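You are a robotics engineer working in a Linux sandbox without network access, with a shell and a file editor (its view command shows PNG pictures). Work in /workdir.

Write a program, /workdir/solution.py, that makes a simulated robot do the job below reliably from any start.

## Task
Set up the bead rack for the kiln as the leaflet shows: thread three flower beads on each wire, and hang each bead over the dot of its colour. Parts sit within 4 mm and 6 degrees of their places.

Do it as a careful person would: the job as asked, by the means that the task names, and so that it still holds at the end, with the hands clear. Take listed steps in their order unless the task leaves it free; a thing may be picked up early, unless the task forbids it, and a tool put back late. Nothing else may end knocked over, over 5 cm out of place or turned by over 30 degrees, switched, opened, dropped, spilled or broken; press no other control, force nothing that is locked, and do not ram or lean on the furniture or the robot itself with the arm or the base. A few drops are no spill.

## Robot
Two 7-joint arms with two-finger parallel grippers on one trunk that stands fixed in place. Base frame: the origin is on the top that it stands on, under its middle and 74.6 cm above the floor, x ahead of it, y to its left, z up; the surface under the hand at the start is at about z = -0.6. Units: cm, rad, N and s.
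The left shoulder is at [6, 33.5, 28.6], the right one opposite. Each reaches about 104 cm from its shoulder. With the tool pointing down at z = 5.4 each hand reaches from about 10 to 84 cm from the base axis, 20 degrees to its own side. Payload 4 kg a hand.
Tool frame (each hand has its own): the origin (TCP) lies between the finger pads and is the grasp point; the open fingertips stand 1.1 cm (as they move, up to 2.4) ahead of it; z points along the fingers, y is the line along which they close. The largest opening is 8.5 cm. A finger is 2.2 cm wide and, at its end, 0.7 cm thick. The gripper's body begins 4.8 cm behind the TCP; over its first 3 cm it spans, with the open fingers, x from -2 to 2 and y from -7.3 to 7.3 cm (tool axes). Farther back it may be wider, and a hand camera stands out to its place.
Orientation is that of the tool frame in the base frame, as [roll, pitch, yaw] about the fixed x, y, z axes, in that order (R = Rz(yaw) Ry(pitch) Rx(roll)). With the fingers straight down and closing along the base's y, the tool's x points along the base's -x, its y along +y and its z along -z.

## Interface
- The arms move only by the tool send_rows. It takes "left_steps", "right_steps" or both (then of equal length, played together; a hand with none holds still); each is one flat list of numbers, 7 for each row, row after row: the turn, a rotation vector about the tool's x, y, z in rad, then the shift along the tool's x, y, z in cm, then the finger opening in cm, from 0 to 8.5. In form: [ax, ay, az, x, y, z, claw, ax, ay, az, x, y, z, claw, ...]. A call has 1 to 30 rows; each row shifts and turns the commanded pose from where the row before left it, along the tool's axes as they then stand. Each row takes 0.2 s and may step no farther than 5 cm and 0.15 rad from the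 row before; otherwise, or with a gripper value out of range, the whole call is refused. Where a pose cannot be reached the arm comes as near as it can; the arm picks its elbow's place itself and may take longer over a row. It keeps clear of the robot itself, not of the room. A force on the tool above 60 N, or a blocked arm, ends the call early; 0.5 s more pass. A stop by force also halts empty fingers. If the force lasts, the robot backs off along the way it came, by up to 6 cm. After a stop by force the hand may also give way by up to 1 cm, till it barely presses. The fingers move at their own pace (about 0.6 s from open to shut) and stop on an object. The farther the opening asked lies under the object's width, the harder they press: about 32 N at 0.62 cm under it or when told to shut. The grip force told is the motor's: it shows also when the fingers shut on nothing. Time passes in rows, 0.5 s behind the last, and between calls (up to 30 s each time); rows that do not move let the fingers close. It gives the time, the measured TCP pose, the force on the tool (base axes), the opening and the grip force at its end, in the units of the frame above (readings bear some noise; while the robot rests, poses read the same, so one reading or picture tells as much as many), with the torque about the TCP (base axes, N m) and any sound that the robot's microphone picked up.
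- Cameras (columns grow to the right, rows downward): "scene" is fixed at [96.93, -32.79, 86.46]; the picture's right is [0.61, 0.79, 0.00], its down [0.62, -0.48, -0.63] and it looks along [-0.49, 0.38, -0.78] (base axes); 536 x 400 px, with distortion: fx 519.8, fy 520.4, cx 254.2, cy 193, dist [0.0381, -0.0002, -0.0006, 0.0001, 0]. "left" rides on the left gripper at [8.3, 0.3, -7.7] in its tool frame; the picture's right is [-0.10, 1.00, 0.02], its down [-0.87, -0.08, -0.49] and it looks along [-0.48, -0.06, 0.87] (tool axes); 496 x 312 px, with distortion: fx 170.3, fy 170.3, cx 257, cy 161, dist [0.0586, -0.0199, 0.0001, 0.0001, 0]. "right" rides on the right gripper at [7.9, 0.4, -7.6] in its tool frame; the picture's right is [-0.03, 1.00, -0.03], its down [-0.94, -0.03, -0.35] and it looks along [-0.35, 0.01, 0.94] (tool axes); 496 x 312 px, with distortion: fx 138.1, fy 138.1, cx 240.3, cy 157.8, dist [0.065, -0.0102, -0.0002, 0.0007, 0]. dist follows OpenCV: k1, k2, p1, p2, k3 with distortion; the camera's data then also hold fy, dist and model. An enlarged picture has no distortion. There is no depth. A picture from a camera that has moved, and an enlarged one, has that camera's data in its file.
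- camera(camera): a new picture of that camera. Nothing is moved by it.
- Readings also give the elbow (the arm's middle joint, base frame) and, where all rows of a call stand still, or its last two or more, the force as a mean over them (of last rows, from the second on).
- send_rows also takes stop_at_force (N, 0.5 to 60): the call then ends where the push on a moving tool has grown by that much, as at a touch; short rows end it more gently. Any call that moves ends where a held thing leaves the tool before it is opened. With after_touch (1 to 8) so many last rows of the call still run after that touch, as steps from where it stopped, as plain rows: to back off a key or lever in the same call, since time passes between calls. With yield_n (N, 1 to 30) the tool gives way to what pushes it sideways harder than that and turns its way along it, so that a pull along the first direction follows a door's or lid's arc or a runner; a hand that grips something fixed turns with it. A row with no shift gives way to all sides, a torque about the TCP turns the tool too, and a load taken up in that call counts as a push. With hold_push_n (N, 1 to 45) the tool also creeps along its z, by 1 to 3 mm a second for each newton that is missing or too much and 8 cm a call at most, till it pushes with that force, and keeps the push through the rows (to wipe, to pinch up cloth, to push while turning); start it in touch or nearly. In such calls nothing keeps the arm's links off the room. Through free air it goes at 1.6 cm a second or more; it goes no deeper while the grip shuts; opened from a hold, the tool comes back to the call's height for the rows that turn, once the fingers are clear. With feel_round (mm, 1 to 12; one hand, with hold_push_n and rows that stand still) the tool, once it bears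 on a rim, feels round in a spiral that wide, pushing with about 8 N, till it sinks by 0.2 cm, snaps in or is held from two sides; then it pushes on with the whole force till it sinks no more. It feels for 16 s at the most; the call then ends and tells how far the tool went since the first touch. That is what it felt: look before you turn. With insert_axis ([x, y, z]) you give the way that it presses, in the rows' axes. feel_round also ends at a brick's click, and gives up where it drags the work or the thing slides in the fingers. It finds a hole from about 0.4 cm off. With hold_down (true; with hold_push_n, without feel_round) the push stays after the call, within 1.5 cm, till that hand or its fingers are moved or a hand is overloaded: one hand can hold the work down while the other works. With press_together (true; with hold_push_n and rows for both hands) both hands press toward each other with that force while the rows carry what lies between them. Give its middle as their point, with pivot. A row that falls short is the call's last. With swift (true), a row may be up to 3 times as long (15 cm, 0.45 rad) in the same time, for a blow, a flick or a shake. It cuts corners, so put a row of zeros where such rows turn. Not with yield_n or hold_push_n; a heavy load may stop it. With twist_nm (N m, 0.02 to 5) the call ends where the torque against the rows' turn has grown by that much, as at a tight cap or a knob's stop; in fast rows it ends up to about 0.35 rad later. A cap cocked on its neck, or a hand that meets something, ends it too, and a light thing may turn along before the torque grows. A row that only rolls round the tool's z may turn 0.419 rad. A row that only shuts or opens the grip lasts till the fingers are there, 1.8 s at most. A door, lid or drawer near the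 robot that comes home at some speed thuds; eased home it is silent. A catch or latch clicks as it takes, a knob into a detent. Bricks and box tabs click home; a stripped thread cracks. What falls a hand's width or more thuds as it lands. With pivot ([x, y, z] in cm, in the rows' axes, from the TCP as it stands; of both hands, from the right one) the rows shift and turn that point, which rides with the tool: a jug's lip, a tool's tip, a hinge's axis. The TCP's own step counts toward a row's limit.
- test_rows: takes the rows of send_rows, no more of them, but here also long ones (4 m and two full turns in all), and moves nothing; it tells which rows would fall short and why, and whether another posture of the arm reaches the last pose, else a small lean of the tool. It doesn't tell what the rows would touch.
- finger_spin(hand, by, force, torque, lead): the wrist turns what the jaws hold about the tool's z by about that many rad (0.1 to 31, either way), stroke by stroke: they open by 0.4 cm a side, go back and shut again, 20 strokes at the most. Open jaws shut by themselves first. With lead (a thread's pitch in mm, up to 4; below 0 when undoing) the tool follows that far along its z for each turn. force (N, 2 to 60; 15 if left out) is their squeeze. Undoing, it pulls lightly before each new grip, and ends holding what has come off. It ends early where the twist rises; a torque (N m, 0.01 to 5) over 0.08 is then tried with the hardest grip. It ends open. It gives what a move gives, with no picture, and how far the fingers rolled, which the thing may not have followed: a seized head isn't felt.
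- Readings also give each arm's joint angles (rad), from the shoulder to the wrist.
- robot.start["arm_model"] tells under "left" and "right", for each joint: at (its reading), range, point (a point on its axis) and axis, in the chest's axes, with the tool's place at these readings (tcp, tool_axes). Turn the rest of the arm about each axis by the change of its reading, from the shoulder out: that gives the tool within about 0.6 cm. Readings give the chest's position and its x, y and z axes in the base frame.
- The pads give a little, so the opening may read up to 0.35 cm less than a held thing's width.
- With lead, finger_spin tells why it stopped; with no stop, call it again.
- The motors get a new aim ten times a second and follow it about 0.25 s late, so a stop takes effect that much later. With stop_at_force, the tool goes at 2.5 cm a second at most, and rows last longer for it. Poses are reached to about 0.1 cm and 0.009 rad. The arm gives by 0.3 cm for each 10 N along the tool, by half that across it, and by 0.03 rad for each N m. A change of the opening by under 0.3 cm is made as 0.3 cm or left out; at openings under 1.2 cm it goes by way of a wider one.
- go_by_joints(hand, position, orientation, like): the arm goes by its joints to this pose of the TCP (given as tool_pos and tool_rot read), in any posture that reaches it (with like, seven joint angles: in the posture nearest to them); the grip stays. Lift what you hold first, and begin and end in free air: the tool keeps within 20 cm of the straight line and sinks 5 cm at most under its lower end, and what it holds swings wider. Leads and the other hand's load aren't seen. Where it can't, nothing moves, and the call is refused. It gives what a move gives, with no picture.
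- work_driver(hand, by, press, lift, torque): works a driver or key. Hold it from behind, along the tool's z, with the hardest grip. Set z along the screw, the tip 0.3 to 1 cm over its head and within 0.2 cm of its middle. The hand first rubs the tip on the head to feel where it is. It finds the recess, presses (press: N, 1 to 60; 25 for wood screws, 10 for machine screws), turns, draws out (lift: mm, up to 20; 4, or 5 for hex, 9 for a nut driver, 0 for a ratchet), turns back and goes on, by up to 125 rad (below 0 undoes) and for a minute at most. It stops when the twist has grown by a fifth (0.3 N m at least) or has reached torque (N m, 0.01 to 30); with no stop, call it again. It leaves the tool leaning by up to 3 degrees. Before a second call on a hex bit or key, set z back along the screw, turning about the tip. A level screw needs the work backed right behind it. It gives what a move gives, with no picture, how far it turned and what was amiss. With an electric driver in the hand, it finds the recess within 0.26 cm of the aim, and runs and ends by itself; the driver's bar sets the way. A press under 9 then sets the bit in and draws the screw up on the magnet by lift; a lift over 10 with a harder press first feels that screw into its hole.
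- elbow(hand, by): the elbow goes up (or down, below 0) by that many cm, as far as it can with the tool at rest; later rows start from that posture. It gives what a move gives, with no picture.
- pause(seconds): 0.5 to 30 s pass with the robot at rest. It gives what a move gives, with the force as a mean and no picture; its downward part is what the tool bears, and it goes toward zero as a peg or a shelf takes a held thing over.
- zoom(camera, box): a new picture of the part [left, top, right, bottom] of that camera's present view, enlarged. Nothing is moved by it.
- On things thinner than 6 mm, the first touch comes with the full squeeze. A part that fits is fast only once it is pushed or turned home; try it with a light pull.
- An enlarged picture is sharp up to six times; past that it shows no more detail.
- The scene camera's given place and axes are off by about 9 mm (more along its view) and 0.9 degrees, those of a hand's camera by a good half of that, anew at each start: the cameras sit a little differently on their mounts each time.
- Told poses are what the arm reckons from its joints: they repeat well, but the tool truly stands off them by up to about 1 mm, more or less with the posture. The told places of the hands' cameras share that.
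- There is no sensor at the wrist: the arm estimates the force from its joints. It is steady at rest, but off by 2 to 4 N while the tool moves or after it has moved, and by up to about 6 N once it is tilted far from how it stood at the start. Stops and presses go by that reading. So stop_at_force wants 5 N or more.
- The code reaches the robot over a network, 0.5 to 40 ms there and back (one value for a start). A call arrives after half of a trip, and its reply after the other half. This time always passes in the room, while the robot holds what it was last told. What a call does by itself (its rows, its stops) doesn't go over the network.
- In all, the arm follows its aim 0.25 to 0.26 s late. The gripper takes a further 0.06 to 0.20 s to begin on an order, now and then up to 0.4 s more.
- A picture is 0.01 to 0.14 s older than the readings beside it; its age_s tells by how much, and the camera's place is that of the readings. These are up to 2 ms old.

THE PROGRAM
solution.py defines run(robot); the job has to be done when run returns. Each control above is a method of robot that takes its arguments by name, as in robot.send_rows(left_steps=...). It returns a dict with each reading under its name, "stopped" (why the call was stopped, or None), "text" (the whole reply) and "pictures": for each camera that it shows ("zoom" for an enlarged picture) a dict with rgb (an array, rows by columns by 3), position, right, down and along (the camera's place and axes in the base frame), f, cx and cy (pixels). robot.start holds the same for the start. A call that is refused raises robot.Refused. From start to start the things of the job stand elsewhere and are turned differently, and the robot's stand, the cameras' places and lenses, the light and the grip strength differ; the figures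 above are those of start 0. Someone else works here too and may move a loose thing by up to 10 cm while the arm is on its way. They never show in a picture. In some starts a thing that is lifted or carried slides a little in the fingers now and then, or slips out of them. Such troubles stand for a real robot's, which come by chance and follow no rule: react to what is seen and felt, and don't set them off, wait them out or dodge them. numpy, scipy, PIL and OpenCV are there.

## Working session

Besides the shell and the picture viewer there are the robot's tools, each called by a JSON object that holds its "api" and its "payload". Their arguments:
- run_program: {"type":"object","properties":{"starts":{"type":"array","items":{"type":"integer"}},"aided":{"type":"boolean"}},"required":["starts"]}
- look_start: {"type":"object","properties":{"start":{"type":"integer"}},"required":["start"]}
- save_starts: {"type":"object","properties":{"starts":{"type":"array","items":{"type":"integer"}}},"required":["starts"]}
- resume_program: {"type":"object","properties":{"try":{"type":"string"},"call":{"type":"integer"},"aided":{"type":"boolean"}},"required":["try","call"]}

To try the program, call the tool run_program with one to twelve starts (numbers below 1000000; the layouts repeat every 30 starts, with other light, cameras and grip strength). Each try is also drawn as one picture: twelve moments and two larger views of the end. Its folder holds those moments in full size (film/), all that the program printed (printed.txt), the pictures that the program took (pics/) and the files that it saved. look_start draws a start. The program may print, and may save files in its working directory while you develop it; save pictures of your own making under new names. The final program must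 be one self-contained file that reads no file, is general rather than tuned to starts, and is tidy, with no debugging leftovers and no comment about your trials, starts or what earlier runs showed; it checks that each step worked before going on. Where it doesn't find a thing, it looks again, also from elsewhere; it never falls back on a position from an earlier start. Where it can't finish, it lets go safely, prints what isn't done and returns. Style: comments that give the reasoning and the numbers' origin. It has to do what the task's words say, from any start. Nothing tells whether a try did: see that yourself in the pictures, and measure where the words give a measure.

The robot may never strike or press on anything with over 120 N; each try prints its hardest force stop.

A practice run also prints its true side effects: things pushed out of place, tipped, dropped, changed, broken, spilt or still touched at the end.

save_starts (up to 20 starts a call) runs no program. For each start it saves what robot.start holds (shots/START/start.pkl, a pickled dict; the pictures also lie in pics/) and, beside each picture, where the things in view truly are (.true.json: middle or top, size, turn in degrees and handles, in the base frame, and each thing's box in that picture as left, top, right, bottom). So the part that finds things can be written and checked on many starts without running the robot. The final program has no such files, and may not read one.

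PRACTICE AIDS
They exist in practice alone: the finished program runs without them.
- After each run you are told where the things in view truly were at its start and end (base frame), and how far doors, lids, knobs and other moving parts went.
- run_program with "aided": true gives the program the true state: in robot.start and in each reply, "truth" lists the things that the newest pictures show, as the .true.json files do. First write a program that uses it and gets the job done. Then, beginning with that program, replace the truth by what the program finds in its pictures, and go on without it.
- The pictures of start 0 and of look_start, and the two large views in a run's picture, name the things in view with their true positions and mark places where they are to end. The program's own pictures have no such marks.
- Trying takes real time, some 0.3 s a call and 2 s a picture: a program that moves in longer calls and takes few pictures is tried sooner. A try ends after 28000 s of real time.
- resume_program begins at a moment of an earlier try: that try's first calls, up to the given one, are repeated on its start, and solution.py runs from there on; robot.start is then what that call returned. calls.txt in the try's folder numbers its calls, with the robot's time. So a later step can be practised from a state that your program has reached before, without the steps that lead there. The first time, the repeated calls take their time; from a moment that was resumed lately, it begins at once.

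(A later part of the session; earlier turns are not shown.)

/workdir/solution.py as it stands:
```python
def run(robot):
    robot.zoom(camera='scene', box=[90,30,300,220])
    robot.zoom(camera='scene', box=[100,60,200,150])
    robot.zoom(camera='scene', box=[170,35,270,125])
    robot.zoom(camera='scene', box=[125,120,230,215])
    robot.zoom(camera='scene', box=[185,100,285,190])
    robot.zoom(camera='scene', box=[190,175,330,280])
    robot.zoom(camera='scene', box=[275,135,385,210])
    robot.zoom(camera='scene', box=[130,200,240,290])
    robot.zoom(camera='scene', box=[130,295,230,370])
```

View /workdir/dev/v.png

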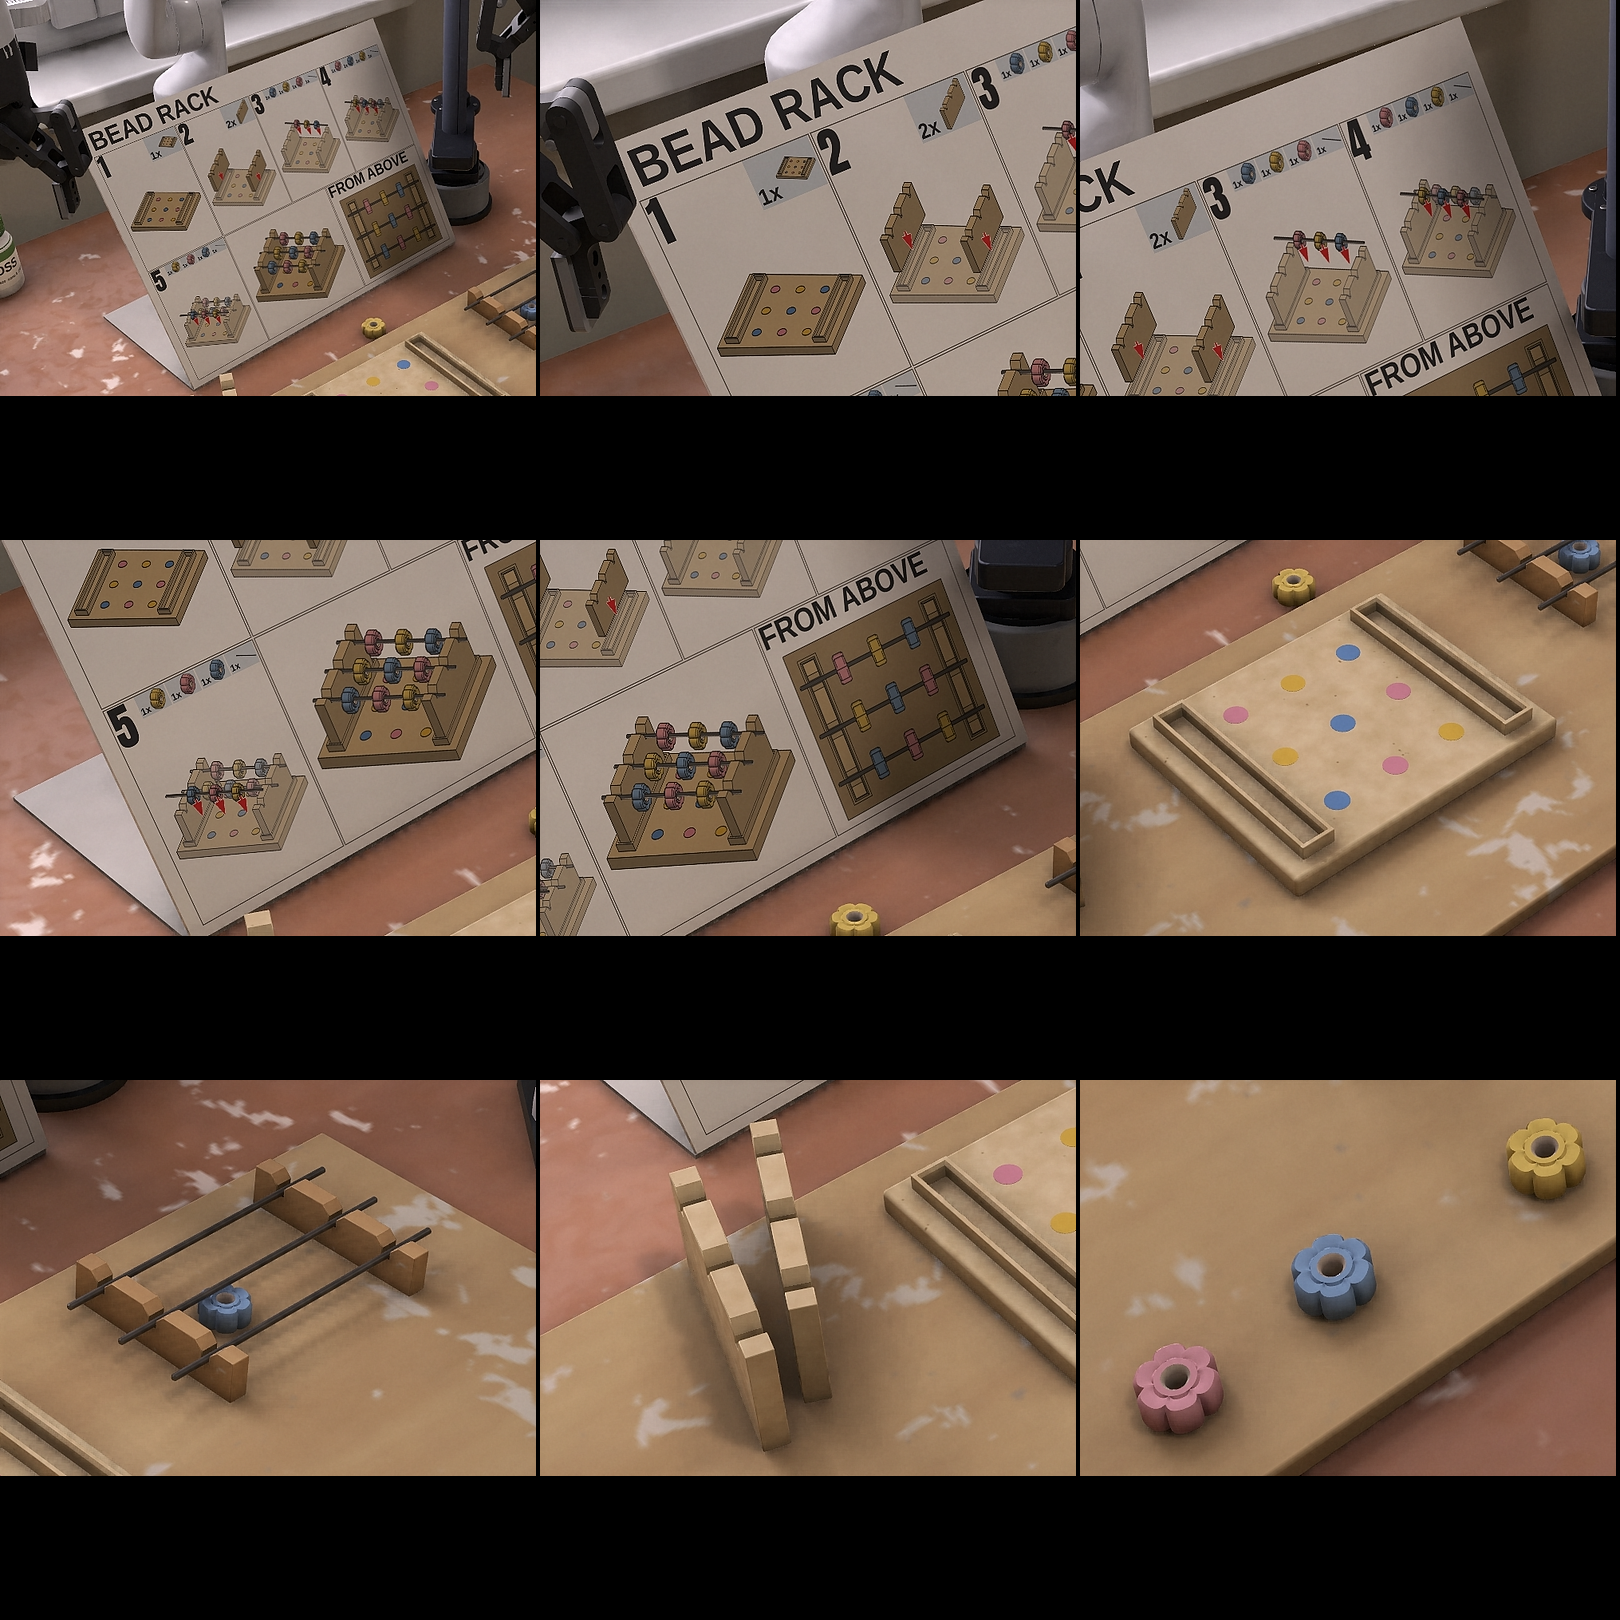

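{"api": "look_start", "payload": {"start": 5}}

```text
time: 0.0
left_tool_pos: [36.28, 10.04, 34.55]
left_tool_rot: [3.142, 0.0, 3.142]
left_ft_force: [0.0, 0.0, 0.0]
left_moment: [0.0, 0.0, 0.0]
left_opening: 8.51
left_grasp_force: 0.1
left_joint angles: [0.342, 0.185, -0.374, 1.543, 0.068, 1.428, 2.423]
left_elbow: [13.29, 30.99, 70.0]
right_tool_pos: [49.03, -37.43, 28.64]
right_tool_rot: [-3.14, 0.0, 3.139]
right_ft_force: [0.0, 0.0, 0.0]
right_moment: [0.0, 0.0, 0.0]
right_opening: 8.51
right_grasp_force: 0.0
right_joint angles: [0.639, 0.475, 1.141, 1.569, -0.435, 1.381, -2.599]
right_elbow: [22.41, -22.01, 65.8]
chest position: [0.01, -0.02, 28.58]
chest axes: [[1.0, -0.0004, 0.0], [0.0004, 1.0, 0.0], [0.0, 0.0, 1.0]]
pictures: runs/004_start5/pics/000_scene.png, runs/004_start5/pics/000_right.png, runs/004_start5/pics/000_left.png
```

```bash
cd /workdir; cat > dev/lay.py <<'E'
import pickle,json,numpy as np,cv2
def things(i):
    th={}
    for c in ['scene','left','right']:
        for t in json.load(open(f'shots/{i}/pics/000_{c}.true.json'))['things']:
            th[(t['name'],tuple(t.get('centre',t.get('top'))))]=t
    return list(th.values())
if __name__=='__main__':
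  ims=[]
  for i in range(30):
    s=pickle.load(open(f'shots/{i}/start.pkl','rb'))
    im=np.full((270,330,3),255,np.uint8)
    P=lambda x,y:(int(165-y*2.4),int(250-x*2.4))
    for t in things(i):
        c=t['centre'];a=np.radians(t['yaw']);sx,sy=t['size'][:2]
        if 'plate' in t['name']: pass
        R=np.array([[np.cos(a),-np.sin(a)],[np.sin(a),np.cos(a)]])
        pts=[P(*(np.array(c[:2])+R@np.array([u*sx/2,v*sy/2]))) for u,v in [(-1,-1),(1,-1),(1,1),(-1,1)]]
        col=(0,0,0)
        if 'flower' in t['name']: col=(0,0,255) if t['tilt'] else (0,160,0)
        if 'leaf' in t['name']: col=(255,0,0)
        cv2.polylines(im,[np.array(pts)],True,col,1)
    for y in (33.5,-33.5): cv2.circle(im,P(6,y),8,(0,0,0),-1)
    for h in ('left','right'): cv2.drawMarker(im,P(*s[h+'_tool_pos'][:2]),(255,0,255),0,8)
    cv2.putText(im,str(i),(5,20),0,0.6,(0,0,0),2); cv2.rectangle(im,(0,0),(329,269),(128,128,128))
    ims.append(im)
  cv2.imwrite('dev/v.png',np.vstack([np.hstack(ims[r*5:r*5+5]) for r in range(6)]))
  names={}
  for i in range(40):
    for t in things(i): names.setdefault(t['name'],[]).append((i,t['size']))
  for n,v in names.items(): print(n,len(v),np.min([x[1] for x in v],0),np.max([x[1] for x in v],0))
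  for i in range(40):
    print(i,len([t for t in things(i) if 'flower' in t['name']]),[t['tilt'] for t in things(i) if t['tilt'] and 'wire' not in t['name']],end='; ')
E
python3 dev/lay.py; grep -A6 -E "^== (0|30|1|31) " dev/all.txt | cut -c1-260
```

```text
notched end plate 80 [ 1.3 13.   6.1] [ 1.4 14.   6.6]
bead wire 120 [18.5  0.4  0.4] [20.   0.4  0.4]
flower bead 360 [2.7 2.6 1.3] [2.9 2.8 1.4]
bead rack foot 37 [19.4 15.7  2.4] [21.  17.   2.6]
bead rack board 22 [77.7 27.8  3.5] [83.7 29.9  3.8]
bead rack leaflet 15 [42.  19.3 26.5] [42.  19.3 26.5]
grog cup 3 [8.  7.8 9. ] [8.  7.8 9. ]
brush pot 1 [ 8.6  8.4 10. ] [ 8.6  8.4 10. ]
glaze jar 2 [6.6 6.6 9.9] [6.6 6.6 9.9]
0 9 []; 1 9 []; 2 9 [41]; 3 9 []; 4 9 []; 5 9 []; 6 9 []; 7 9 [41, 37]; 8 9 [36]; 9 9 []; 10 9 [40]; 11 9 []; 12 9 [28, 33, 33]; 13 9 []; 14 9 [38]; 15 9 []; 16 9 [39, 39]; 17 9 []; 18 9 [41]; 19 9 [35]; 20 9 []; 21 9 []; 22 9 [90]; 23 9 [90, 42]; 24 9 []; 25 9 [44]; 26 9 []; 27 9 [30]; 28 9 []; 29 9 [38, 37]; 30 9 []; 31 9 []; 32 9 [41]; 33 9 []; 34 9 []; 35 9 []; 36 9 []; 37 9 [44, 37]; 38 9 [36]; 39 9 []; == 0 L [43.31, 15.51, 27.25] R [41.86, -19.05, 27.15] cam [ 96.93 -32.79  86.46] [(519.8, (400, 536)), (170.3, (312, 496)), (138.1, (312, 496))]
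   bead rack boar [77.7, 27.8, 3.5] (49.8,8.3,1.1|92)
   bead rack foot [19.4, 15.7, 2.4] (47.5,8.2,1.7|92)
   bead wire [18.5, 0.4, 0.4] (39.3,32.9,2.1|-88) (43.0,33.0,2.1|-88) (46.7,33.2,2.1|-88)
   flower bead [2.7, 2.6, 1.3] (48.8,-19.4,1.1|166) (35.4,32.9,1.1|95) (36.5,28.8,1.1|-71) (57.7,50.5,0.0|-157) (50.6,-33.5,0.0|95) (35.7,17.3,1.1|-165) (58.0,-16.7,1.1|-149) (35.3,-34.2,0.0|39) (62.8,5.4,1.1|177)
   notched end pl [1.3, 13.0, 6.1] (45.5,-9.1,3.5|-100) (46.0,-13.0,3.5|82)
== 1 L [41.59, 19.58, 33.81] R [47.04, -27.18, 32.93] cam [ 88.39 -52.59  86.44] [(447.7, (400, 536)), (139.8, (312, 496)), (123.6, (312, 496))]
   bead rack foot [19.8, 16.0, 2.4] (49.0,7.0,1.4|88)
   bead rack leaf [42.0, 19.3, 26.5] (22.6,2.7,12.4|89)
   bead wire [18.8, 0.4, 0.4] (42.6,32.7,1.9|-92) (46.3,32.5,1.9|-92) (50.1,32.4,1.9|-92)
   flower bead [2.7, 2.6, 1.3] (60.6,-28.4,0.9|-142) (58.4,44.0,0.9|-85) (64.6,-5.7,0.9|153) (46.9,45.7,0.9|6) (37.1,-21.2,0.9|-19) (67.2,13.3,-0.2|70) (45.3,-35.9,-0.2|-76) (51.1,-27.3,0.9|-3) (38.8,30.3,0.9|-101)
   notched end pl [1.3, 13.2, 6.2] (43.7,-10.5,3.3|-109) (44.2,-17.4,3.3|-90)
== 2 L [36.8, 7.68, 32.53] R [47.66, -26.06, 25.58] cam [130.66   1.45  70.64] [(528.6, (400, 536)), (149.8, (312, 496)), (161.6, (312, 496))]
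--
== 30 L [52.02, 15.6, 24.65] R [41.95, -18.79, 35.12] cam [ 98.64 -30.22  86.75] [(515.6, (400, 536)), (143.4, (312, 496)), (196.8, (312, 496))]
   bead rack boar [77.7, 27.8, 3.5] (49.8,8.3,1.1|92)
   bead rack foot [19.4, 15.7, 2.4] (47.5,8.2,1.7|92)
   bead wire [18.5, 0.4, 0.4] (39.3,32.9,2.1|-88) (43.0,33.0,2.1|-88) (46.7,33.2,2.1|-88)
   flower bead [2.7, 2.6, 1.3] (48.8,-19.4,1.1|166) (35.4,32.9,1.1|95) (36.5,28.8,1.1|-71) (57.7,50.5,0.0|-157) (50.6,-33.5,0.0|95) (35.7,17.3,1.1|-165) (58.0,-16.7,1.1|-149) (35.3,-34.2,0.0|39) (62.8,5.4,1.1|177)
   notched end pl [1.3, 13.0, 6.1] (45.5,-9.1,3.5|-100) (46.0,-13.0,3.5|82)
== 31 L [43.62, 14.54, 32.17] R [47.83, -25.78, 24.39] cam [102.22 -35.09  91.78] [(441.4, (400, 536)), (148.2, (312, 496)), (144.4, (312, 496))]
   bead rack boar [79.0, 28.2, 3.6] (51.3,6.9,0.9|88)
   bead rack foot [19.8, 16.0, 2.4] (49.0,7.0,1.4|88)
   bead wire [18.8, 0.4, 0.4] (42.6,32.7,1.9|-92) (46.3,32.5,1.9|-92) (50.1,32.4,1.9|-92)
   flower bead [2.7, 2.6, 1.3] (60.6,-28.4,0.9|-142) (58.4,44.0,0.9|-85) (64.6,-5.7,0.9|153) (46.9,45.7,0.9|6) (37.1,-21.2,0.9|-19) (67.2,13.3,-0.2|70) (45.3,-35.9,-0.2|-76) (51.1,-27.3,0.9|-3) (38.8,30.3,0.9|-101)
   notched end pl [1.3, 13.2, 6.2] (43.7,-10.5,3.3|-109) (44.2,-17.4,3.3|-90)
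== 32 L [36.75, 8.01, 32.2] R [45.24, -30.03, 33.44] cam [124.31  -1.61  78.75] [(529.6, (400, 536)), (152.9, (312, 496)), (166.4, (312, 496))]
```

View /workdir/dev/v.png

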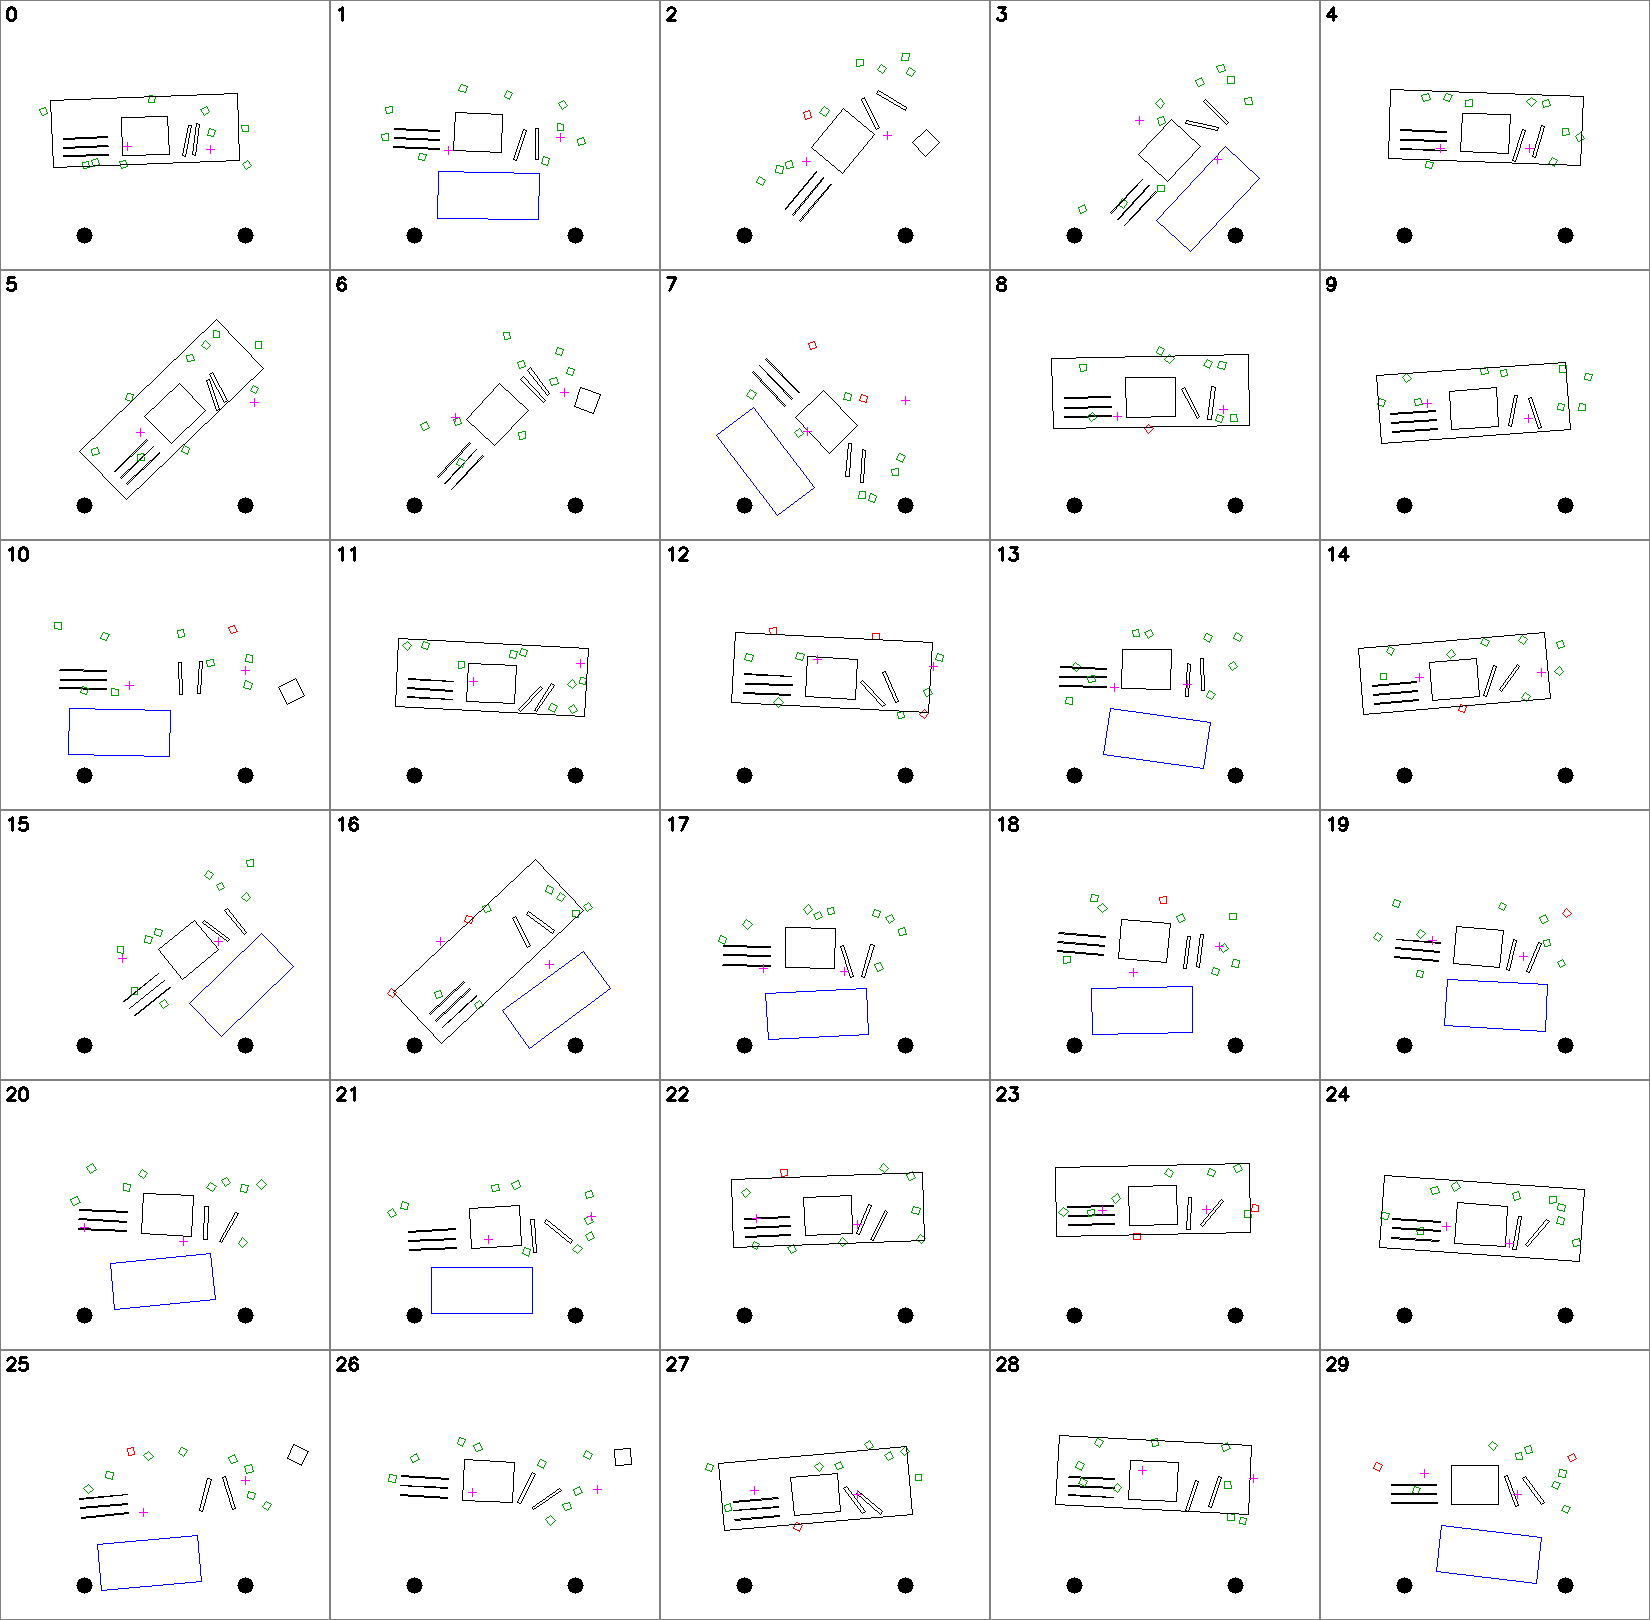

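View /workdir/runs/004_start5/pics/000_scene.png

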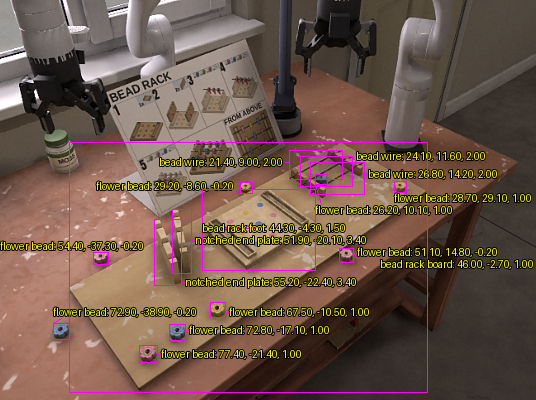

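```bash
cd /workdir; python3 -c "
import cv2,numpy as np
L=[10,12,13,15,16,19,22,23,25,27,28,37]
ims=[cv2.putText(cv2.imread(f'shots/{i}/pics/000_scene.png'),str(i),(480,390),0,1,(0,255,255),2) for i in L]
cv2.imwrite('dev/v.png',np.vstack([np.hstack(ims[r*3:r*3+3]) for r in range(4)]))
import pickle
from scipy.spatial.transform import Rotation as Ro
for i in range(14):
    s=pickle.load(open(f'shots/{i}/start.pkl','rb'))
    for h in ('left','right'):
        R=Ro.from_euler('xyz',s[h+'_tool_rot']).as_matrix(); p=s['pictures'][h]
        print(i,h,np.round(R.T@(p['position']-s[h+'_tool_pos']),1),np.round(R.T@p['along'],2),p['f'],s[h+'_joint angles'])
"; python3 -c "import cv2,scipy,numpy;print(cv2.__version__,scipy.__version__,numpy.__version__)"; pip list 2>/dev/null | head -30; free -g
```

```text
0 left [ 8.4  0.2 -7.8] [-0.48 -0.06  0.87] 170.3 [-0.066, 0.36, -0.693, 1.623, 0.241, 1.246, 2.47]
0 right [ 7.9  0.5 -7.7] [-0.35  0.01  0.94] 138.1 [-0.318, 0.349, -0.922, 1.703, 0.293, 1.234, 2.47]
1 left [ 8.2 -0.3 -7.9] [-0.37 -0.01  0.93] 139.8 [-0.084, 0.208, -0.55, 1.559, 0.11, 1.405, 2.669]
1 right [ 7.5 -0.5 -8. ] [-0.45 -0.06  0.89] 123.6 [-0.651, 0.55, -1.323, 1.468, 0.532, 1.531, 2.487]
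2 left [ 7.9 -0.2 -7.4] [-0.37  0.01  0.93] 149.8 [0.401, 0.241, -0.367, 1.541, 0.087, 1.377, 2.367]
2 right [ 8.3 -0.3 -7.7] [-0.38 -0.05  0.92] 161.6 [-0.433, 0.456, -0.878, 1.621, 0.367, 1.239, 2.625]
3 left [ 8.4  0.5 -7.9] [-0.37 -0.    0.93] 161.6 [0.326, 0.623, -0.38, 1.002, 0.218, 1.552, 2.496]
3 right [ 7.6  0.7 -7.9] [-0.4   0.03  0.91] 133.4 [2.126, -0.534, 1.321, 1.765, 0.52, 1.531, 2.279]
4 left [ 8.  -0.5 -8.1] [-0.46  0.06  0.88] 150.3 [-0.101, 0.258, -0.62, 1.599, 0.154, 1.335, 2.601]
4 right [ 7.4  0.7 -7.5] [-0.43  0.    0.9 ] 154.4 [-0.166, 0.262, -0.714, 1.543, 0.173, 1.401, 2.583]
5 left [ 8.1 -0.1 -7.7] [-0.45  0.05  0.89] 156.5 [0.342, 0.185, -0.374, 1.543, 0.068, 1.428, 2.423]
5 right [ 8.3  0.6 -7.5] [-0.46 -0.02  0.89] 180.8 [0.639, 0.475, 1.141, 1.569, -0.435, 1.381, -2.599]
6 left [ 8.4 -0.4 -7.6] [-0.36 -0.    0.93] 167.4 [-0.248, 0.36, -0.942, 1.517, 0.291, 1.414, 2.433]
6 right [ 8.3 -0.5 -7.9] [-0.41  0.01  0.91] 124.9 [-0.562, 0.691, -1.208, 1.408, 0.642, 1.47, 2.519]
7 left [ 8.4 -0.5 -7.6] [-0.45 -0.    0.89] 156.6 [0.473, 0.23, -0.281, 1.492, 0.065, 1.428, 2.388]
7 right [ 7.6 -0.  -7.7] [-0.4  -0.02  0.92] 189.3 [-0.738, 0.688, -1.26, 1.588, 0.665, 1.361, 2.543]
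8 left [ 8.5 -0.5 -8.2] [-0.38 -0.01  0.93] 145.2 [-0.026, 0.307, -0.625, 1.517, 0.182, 1.375, 2.529]
8 right [ 7.9  0.8 -7.8] [-0.43  0.04  0.9 ] 153.1 [-0.735, 0.738, -1.517, 1.653, 0.742, 1.471, 2.292]
9 left [ 7.6 -0.6 -7.8] [-0.42  0.04  0.91] 134.1 [-0.374, 0.429, -0.895, 1.391, 0.333, 1.475, 2.634]
9 right [ 7.7  0.4 -7.9] [-0.37 -0.03  0.93] 149.6 [-0.328, 0.325, -0.974, 1.536, 0.271, 1.422, 2.48]
10 left [ 7.9 -0.2 -7.9] [-0.45 -0.01  0.89] 205.3 [-0.031, 0.337, -0.663, 1.536, 0.211, 1.342, 2.489]
10 right [ 8.  -0.  -7.6] [-0.4  -0.01  0.92] 195.7 [0.555, 0.443, 0.838, 1.635, -0.346, 1.218, -2.787]
11 left [ 8.1 -0.6 -7.8] [-0.51 -0.05  0.86] 135.7 [0.284, 0.396, -0.393, 1.407, 0.15, 1.368, 2.463]
11 right [ 8.2  0.1 -7.9] [-0.42  0.06  0.91] 182.0 [0.621, 0.613, 1.161, 1.51, -0.565, 1.391, -2.569]
12 left [ 7.6 -0.3 -7.6] [-0.41 -0.04  0.91] 137.5 [0.398, 0.672, -0.349, 0.956, 0.215, 1.545, 2.461]
12 right [ 8.1 -0.2 -7.7] [-0.35  0.02  0.93] 167.9 [0.312, 0.553, 0.939, 1.531, -0.456, 1.293, -2.459]
13 left [ 7.9  0.6 -8.1] [-0.45  0.02  0.89] 135.2 [-0.087, 0.309, -0.67, 1.599, 0.197, 1.304, 2.529]
13 right [ 8.3  0.6 -7.8] [-0.35 -0.06  0.93] 142.1 [0.026, 0.396, -0.632, 1.609, 0.244, 1.216, 2.435]
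4.12.0 1.16.1 2.3.5
               total        used        free      shared  buff/cache   available
Mem:               3           0           3           0           0           3
Swap:              0           0           0
```

View /workdir/dev/v.png

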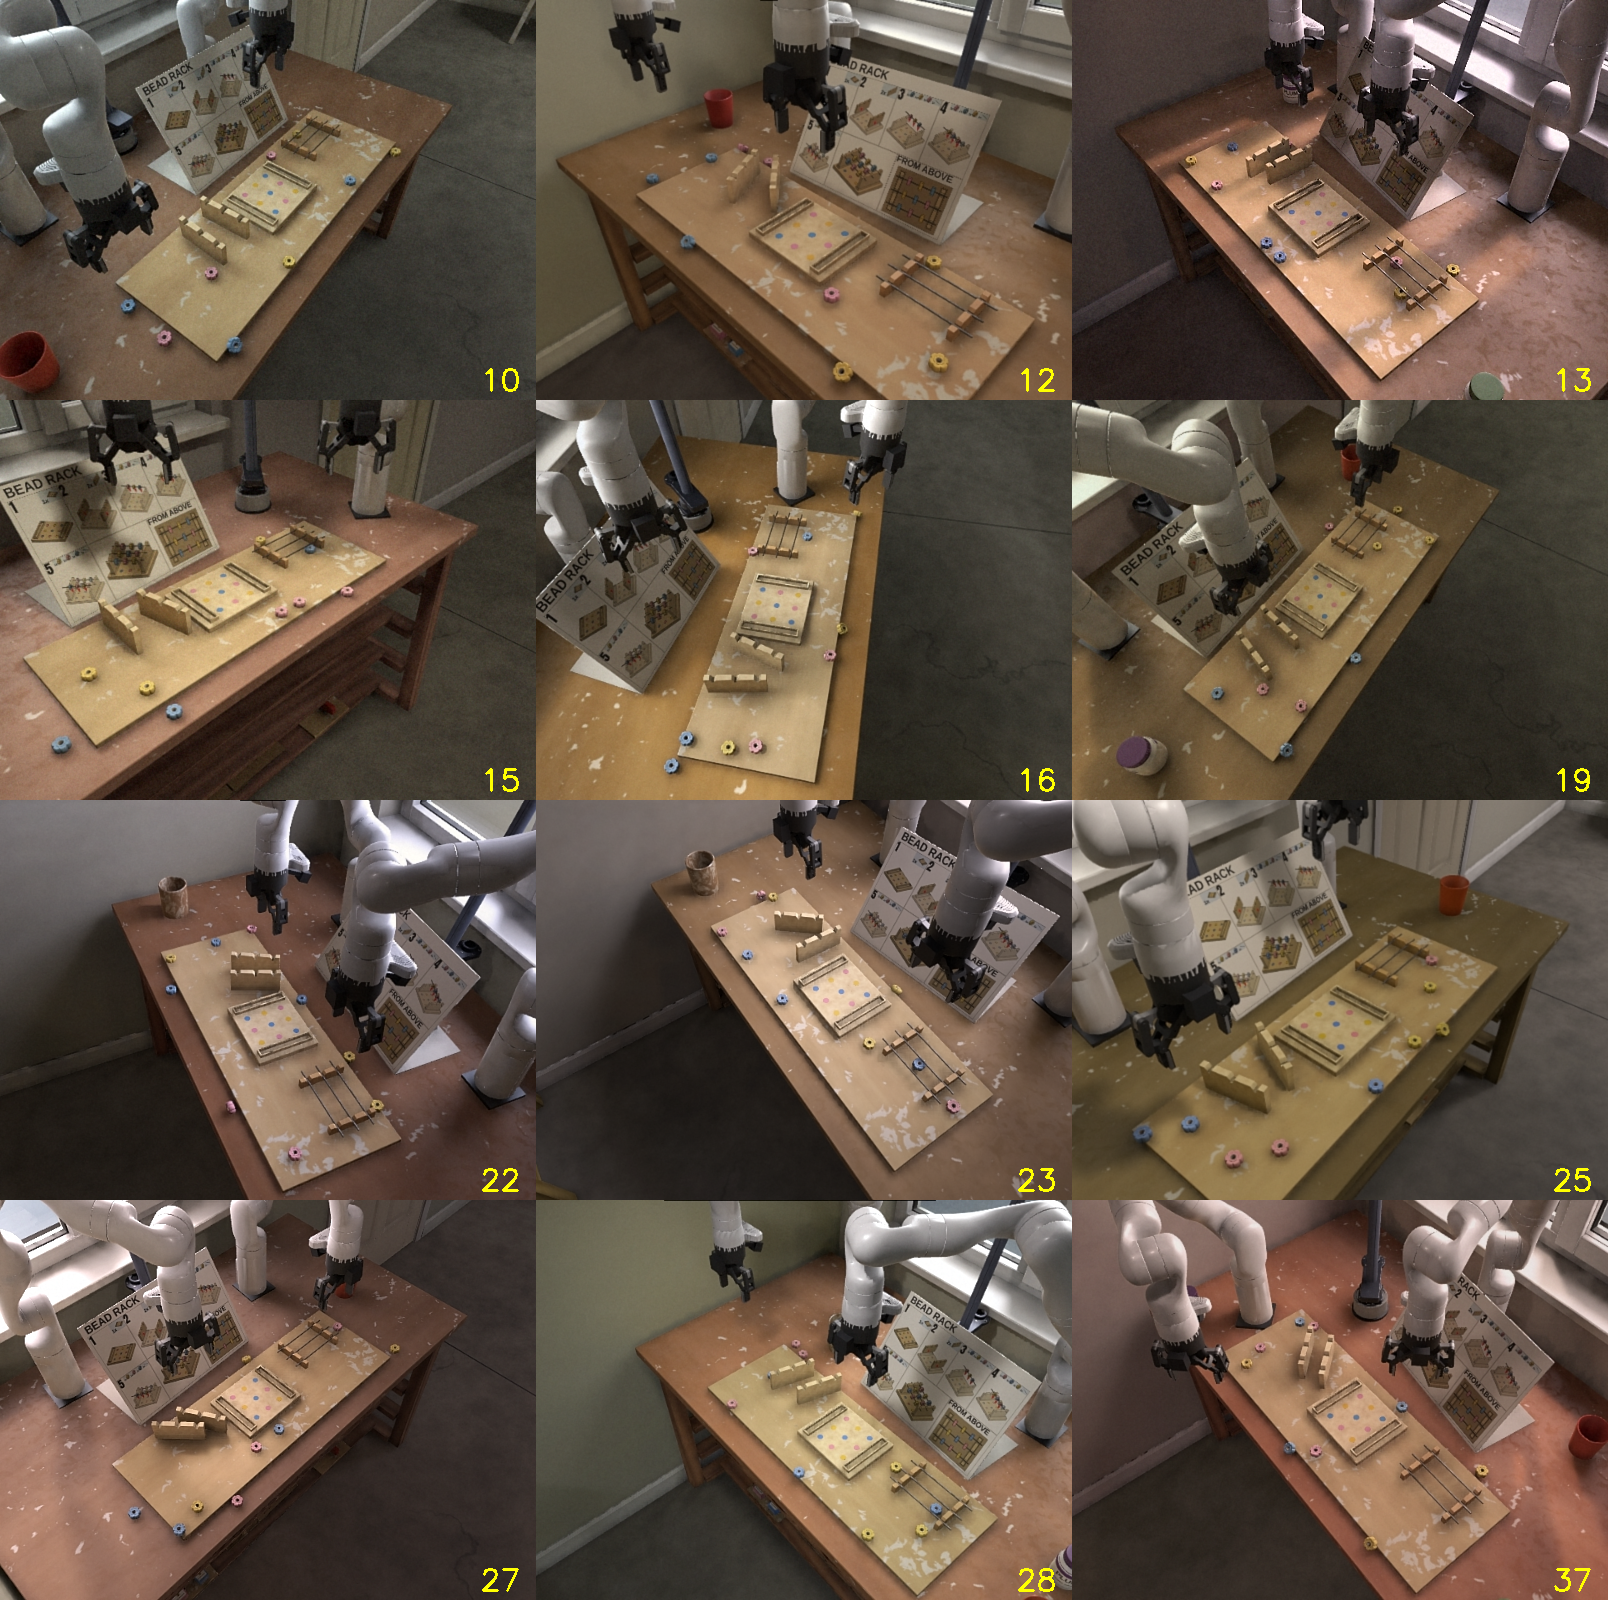

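```bash
cd /workdir; cat > dev/base0.py <<'E'
import time, pickle, json
import numpy as np
from scipy.spatial.transform import Rotation as Ro
def rotv(v): return Ro.from_rotvec(v).as_matrix()
def down(head, tilt=0.0):
    x=np.array([np.cos(head),np.sin(head),0]); z=np.array([0,0,-1.0]); R=np.c_[x,np.cross(z,x),z]
    return R@rotv([0,tilt,0])
class B:
    def __init__(s,robot):
        s.r=robot; s.last=robot.start; s.op={'left':8.5,'right':8.5}; s.log=[]; s.truth={}
    def pose(s,h): return np.array(s.last[h+'_tool_pos'],float), Ro.from_euler('xyz',s.last[h+'_tool_rot']).as_matrix()
    def rows(s,h,p1,R1,op=None,step=4.0,turn=0.14,spin=None):
        p0,R0=s.pose(h)
        if op is not None: s.op[h]=op
        w=Ro.from_matrix(R0.T@R1).as_rotvec()
        n=int(max(1,np.ceil(np.linalg.norm(p1-p0)/step),np.ceil(np.linalg.norm(w)/turn)))
        out=[];R=R0
        for i in range(n):
            out+=list(w/n)+list(R.T@(p1-p0)/n)+[s.op[h]]; R=R@rotv(w/n)
        return [float(x) for x in out]
    def go(s,h,p1,R1,op=None,step=4.0,turn=0.14,quiet=False,**kw):
        p1=np.array(p1,float)
        rows=s.rows(h,p1,R1,op,step,turn); t=time.time()
        s.last=r=s.r.send_rows(**{h+'_steps':rows},**kw)
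        p,R=s.pose(h)
        if not quiet: print(h,len(rows)//7,'rows t=%.1f real %.1f'%(r['time'],time.time()-t),'err',np.round(p-p1,2),np.round(Ro.from_matrix(R1.T@R).as_rotvec(),3),'q',np.round(r[h+'_joint angles'],2),'elb',r[h+'_elbow'],'F',r[h+'_ft_force'],'op',r[h+'_opening'],r[h+'_grasp_force'],r['stopped'],list(r.get('pictures',{})))
        return r
    def keep(s,tag,r,c,k):
        p=dict(r['pictures'][k]); p['tag']=tag; p['cam']=c; p['state']={a:b for a,b in s.last.items() if a not in('pictures','arm_model','text','truth')}; p['truth']=r.get('truth'); s.log.append(p); return p
    def cam(s,c,tag=''):
        t=time.time(); r=s.r.camera(camera=c); p=s.keep(tag,r,c,c); s.lastcam=r
        return p
    def zoom(s,c,box,tag=''):
        r=s.r.zoom(camera=c,box=[int(round(x)) for x in box]); s.lastzoom=r
        return s.keep(tag,r,c,'zoom')
    def campose(s,c):
        p=s.r.start['pictures'][c]; C=np.c_[p['right'],p['down'],p['along']]; o=np.array(p['position'])
        if c=='scene': return o,C
        p0=np.array(s.r.start[c+'_tool_pos']);R0=Ro.from_euler('xyz',s.r.start[c+'_tool_rot']).as_matrix()
        p1,R1=s.pose(c); return p1+R1@R0.T@(o-p0),R1@R0.T@C
    def zoomat(s,c,X,rad,tag=''):
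        o,C=s.campose(c); p=s.r.start['pictures'][c]; q=C.T@(np.array(X)-o); H,W=p['rgb'].shape[:2]
        x=q[:2]/q[2]; r2=x@x; x=x*(1+p['dist'][0]*r2+p['dist'][1]*r2*r2)
        u,v=p['f']*x+[p['cx'],p['cy']]; hh=min(H/2,p['f']*rad/q[2]); hw=hh*W/H
        u=np.clip(u,hw,W-hw); v=np.clip(v,hh,H-hh)
        return s.zoom(c,[u-hw,v-hh,u+hw,v+hh],tag)
    def save(s): pickle.dump(s.log,open('log.pkl','wb'))
def T(robot,name): return [t for t in robot.start['truth'] if name in t['name']]
E
cat dev/base0.py > solution.py; cat >> solution.py <<'E'
def run(robot):
    b=B(robot)
    print(robot.start['truth'][:2] if isinstance(robot.start['truth'],list) else robot.start['truth'])
    F=np.array([48.6,-0.2,2.0])
    b.go('left',[45,35,28],down(np.pi))
    print(b.last['text'])
    b.go('right',F+[4,0,14],down(np.pi))
    t=time.time();b.cam('right','foot');print(time.time()-t,b.lastcam['text'],list(b.lastcam))
    t=time.time();b.zoomat('right',F,9,'foot');print(time.time()-t,b.lastzoom['text'],list(b.lastzoom))
    b.zoom('right',[100,100,150,200],'tall'); print(b.lastzoom['text'])
    b.go('right',F+[0,3,12],down(-np.pi/2))
    b.zoomat('right',F,10,'foot')
    b.zoomat('right',F+[0,-7.5,0],5,'slot')
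    b.go('right',[44,-10,12],down(-np.pi/2))
    b.zoomat('right',[44,-18,6],7,'plates')
    b.go('right',[45,-22,12],down(np.pi/2+3.3,0))
    b.go('right',[61,-19,5],down(-np.pi/2),op=4)
    b.cam('right','bead')
    b.zoomat('right',[60.9,-25.5,1.1],2,'bead')
    b.zoomat('right',[61.8,-19.4,1.1],2,'bead')
    b.go('right',[58,-32,8],down(0),op=4)
    b.go('right',[45,-32,12],down(np.pi/2-0.3),op=4)
    b.go('right',[44,-2,13],down(np.pi/2-0.3),op=4)
    b.zoomat('right',[43.6,-14.3,3.5],6,'plate side')
    b.go('right',[50,-25,20],down(0),op=0)
    b.go('left',[45.6,30,10],down(-np.pi/2),op=4)
    b.cam('left','wires')
    b.zoomat('scene',[50,-25,28],13,'grip')
    b.zoomat('scene',[45.6,30,18],13,'grip')
    b.save()
E
```

```text
(no output)
```

{"api": "run_program", "payload": {"starts": [4], "aided": true}}

```text
start 4: the program ran to its end; ended at 17 s after 24 calls; force stops 0; side effects: none; picture: runs/005_start4/film.png
truly, at the start (base frame, cm): notched end plate middle [43.6, -14.3, 3.5], turned 72.0 degrees; notched end plate middle [45.1, -22.2, 3.5], turned -107.0 degrees; bead wire middle [41.8, 25.8, 2.1], turned -92.0 degrees; flower bead middle [36.7, -28.4, 1.1], turned 149.0 degrees; flower bead middle [35.4, 23.2, -0.1], turned -102.0 degrees; flower bead middle [47.0, -39.4, 1.1], turned -147.0 degrees; bead wire middle [45.6, 25.7, 2.1], turned -92.0 degrees; flower bead middle [63.5, 15.4, 1.1], turned -23.0 degrees; flower bead middle [49.2, -33.6, 1.1], turned -173.0 degrees; flower bead middle [63.7, 24.6, 1.1], turned -73.0 degrees; bead wire middle [49.5, 25.6, 2.1], turned -92.0 degrees; flower bead middle [60.9, -25.5, 1.1], turned -75.0 degrees; flower bead middle [61.2, 6.6, 1.1], turned 93.0 degrees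; flower bead middle [61.8, -19.4, 1.1], turned 45.0 degrees; bead rack foot middle [48.6, -0.2, 1.6], turned 88.0 degrees; bead rack board middle [51.0, -0.3, 1.1], turned 88.0 degrees
truly, at the end (base frame, cm): notched end plate middle [43.6, -14.3, 3.5], turned 72.0 degrees; notched end plate middle [45.1, -22.2, 3.5], turned -107.0 degrees; bead wire middle [41.8, 25.8, 2.1], turned -92.0 degrees; flower bead middle [36.7, -28.4, 1.1], turned 149.0 degrees; flower bead middle [35.4, 23.2, -0.1], turned -102.0 degrees; flower bead middle [47.0, -39.4, 1.1], turned -147.0 degrees; bead wire middle [45.6, 25.7, 2.1], turned -92.0 degrees; flower bead middle [63.5, 15.4, 1.1], turned -23.0 degrees; flower bead middle [49.2, -33.6, 1.1], turned -173.0 degrees; flower bead middle [63.7, 24.6, 1.1], turned -73.0 degrees; bead wire middle [49.5, 25.6, 2.1], turned -92.0 degrees; flower bead middle [60.9, -25.5, 1.1], turned -75.0 degrees; flower bead middle [61.2, 6.6, 1.1], turned 93.0 degrees; flower bead middle [61.8, -19.4, 1.1], turned 45.0 degrees; bead rack foot middle [48.6, -0.2, 1.6], turned 88.0 degrees; bead rack board middle [51.0, -0.3, 1.1], turned 88.0 degrees
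, 0.01]
right_opening: 8.53
right_grasp_force: 0.0
right_joint angles: [-0.166, 0.262, -0.714, 1.543, 0.173, 1.401, 2.583]
right_elbow: [16.19, -35.4, 69.3]
left joints allow a turn about the tool's z of: [0.0, -6.283]
chest position: [-0.0, 0.01, 28.58]
chest axes: [[1.0, 0.0001, 0.0], [-0.0001, 1.0, 0.0], [0.0, 0.0, 1.0]]
right 7 rows t=3.6 real 1.1 err [ 0.05  0.05 -0.08] [0.002 0.002 0.001] q [ 0.32  0.82 -0.59  1.23  0.45  1.22  2.23] elb [35.1, -23.9, 57.51] F [0.6, -1.2, -0.2] op 8.53 0.5 None []
0.4321725368499756 taken ['stopped', 'text', 'taken', 'truth', 'pictures']
0.2569544315338135 2.38 times; it has an f, cx and cy of its own ['stopped', 'text', '2.38 times; it has an f, cx and cy of its own', 'truth', 'pictures']
3.15 times; it has an f, cx and cy of its own
right 12 rows t=7.1 real 2.1 err [ 0.29 -0.31  0.15] [ 0.001 -0.002  0.131] q [ 0.2   1.51 -1.99  1.31  1.62  1.99  3.06] elb [47.41, -26.0, 31.71] F [1.1, -1.0, 2.0] op 8.53 0.1 None []
right 4 rows t=8.4 real 0.8 err [-0.05 -0.03  0.05] [ 0.004 -0.    -0.002] q [-0.15  1.41 -1.82  1.77  1.37  1.78  3.05] elb [46.8, -40.49, 35.82] F [0.8, -1.3, 0.8] op 8.53 0.0 None []
right 4 rows t=9.5 real 0.6 err [-0.92  8.74  0.05] [0.001 0.    0.124] q [-0.15  1.6  -2.06  1.82  1.47  2.05  3.06] elb [47.4, -40.7, 28.0] F [0.4, -0.9, 0.7] op 8.53 0.0 None []
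right 5 rows t=10.7 real 0.7 err [-16.72   5.64   6.95] [ 0.001  0.002 -0.035] q [-0.15  1.6  -2.05  1.81  1.48  2.05  3.07] elb [47.4, -40.81, 27.99] F [1.1, -0.9, -0.4] op 3.96 0.0 None []
right 11 rows t=11.4 real 0.4 err [-13.72  18.64   3.95] [-1.000e-03  2.000e-03  1.536e+00] q [-0.15  1.6  -2.05  1.81  1.48  2.05  3.07] elb [47.4, -40.81, 27.99] F [0.9, -0.9, -0.3] op 3.96 0.6 None []
right 21 rows t=12.1 real 0.5 err [-0.79 18.58 -0.05] [-3.000e-03  1.000e-03  2.809e+00] q [-0.15  1.6  -2.05  1.82  1.47  2.05  3.06] elb [47.4, -40.91, 28.0] F [1.1, -1.0, 0.0] op 3.96 0.1 None []
right 21 rows t=12.8 real 0.5 err [  0.07 -11.41  -1.06] [-0.011  0.01   2.798] q [-0.15  1.6  -2.05  1.82  1.47  2.05  3.06] elb [47.41, -40.71, 28.09] F [0.8, -0.4, -0.3] op 3.96 0.0 None []
right 11 rows t=14.0 real 0.8 err [-6.08 11.6  -7.95] [-0.002  0.011  1.527] q [-0.15  1.59 -2.05  1.83  1.47  2.05  3.06] elb [47.39, -40.7, 28.2] F [0.5, -0.7, -0.1] op 0.0 70.7 None []
left 12 rows t=17.1 real 2.2 err [-0.06 -0.01 -0.05] [ 0.001 -0.005  0.001] q [-0.01  0.5  -0.12  1.97  0.1   0.67  1.4 ] elb [26.29, 33.81, 65.5] F [-0.2, 1.2, 0.9] op 3.96 0.0 None []
```

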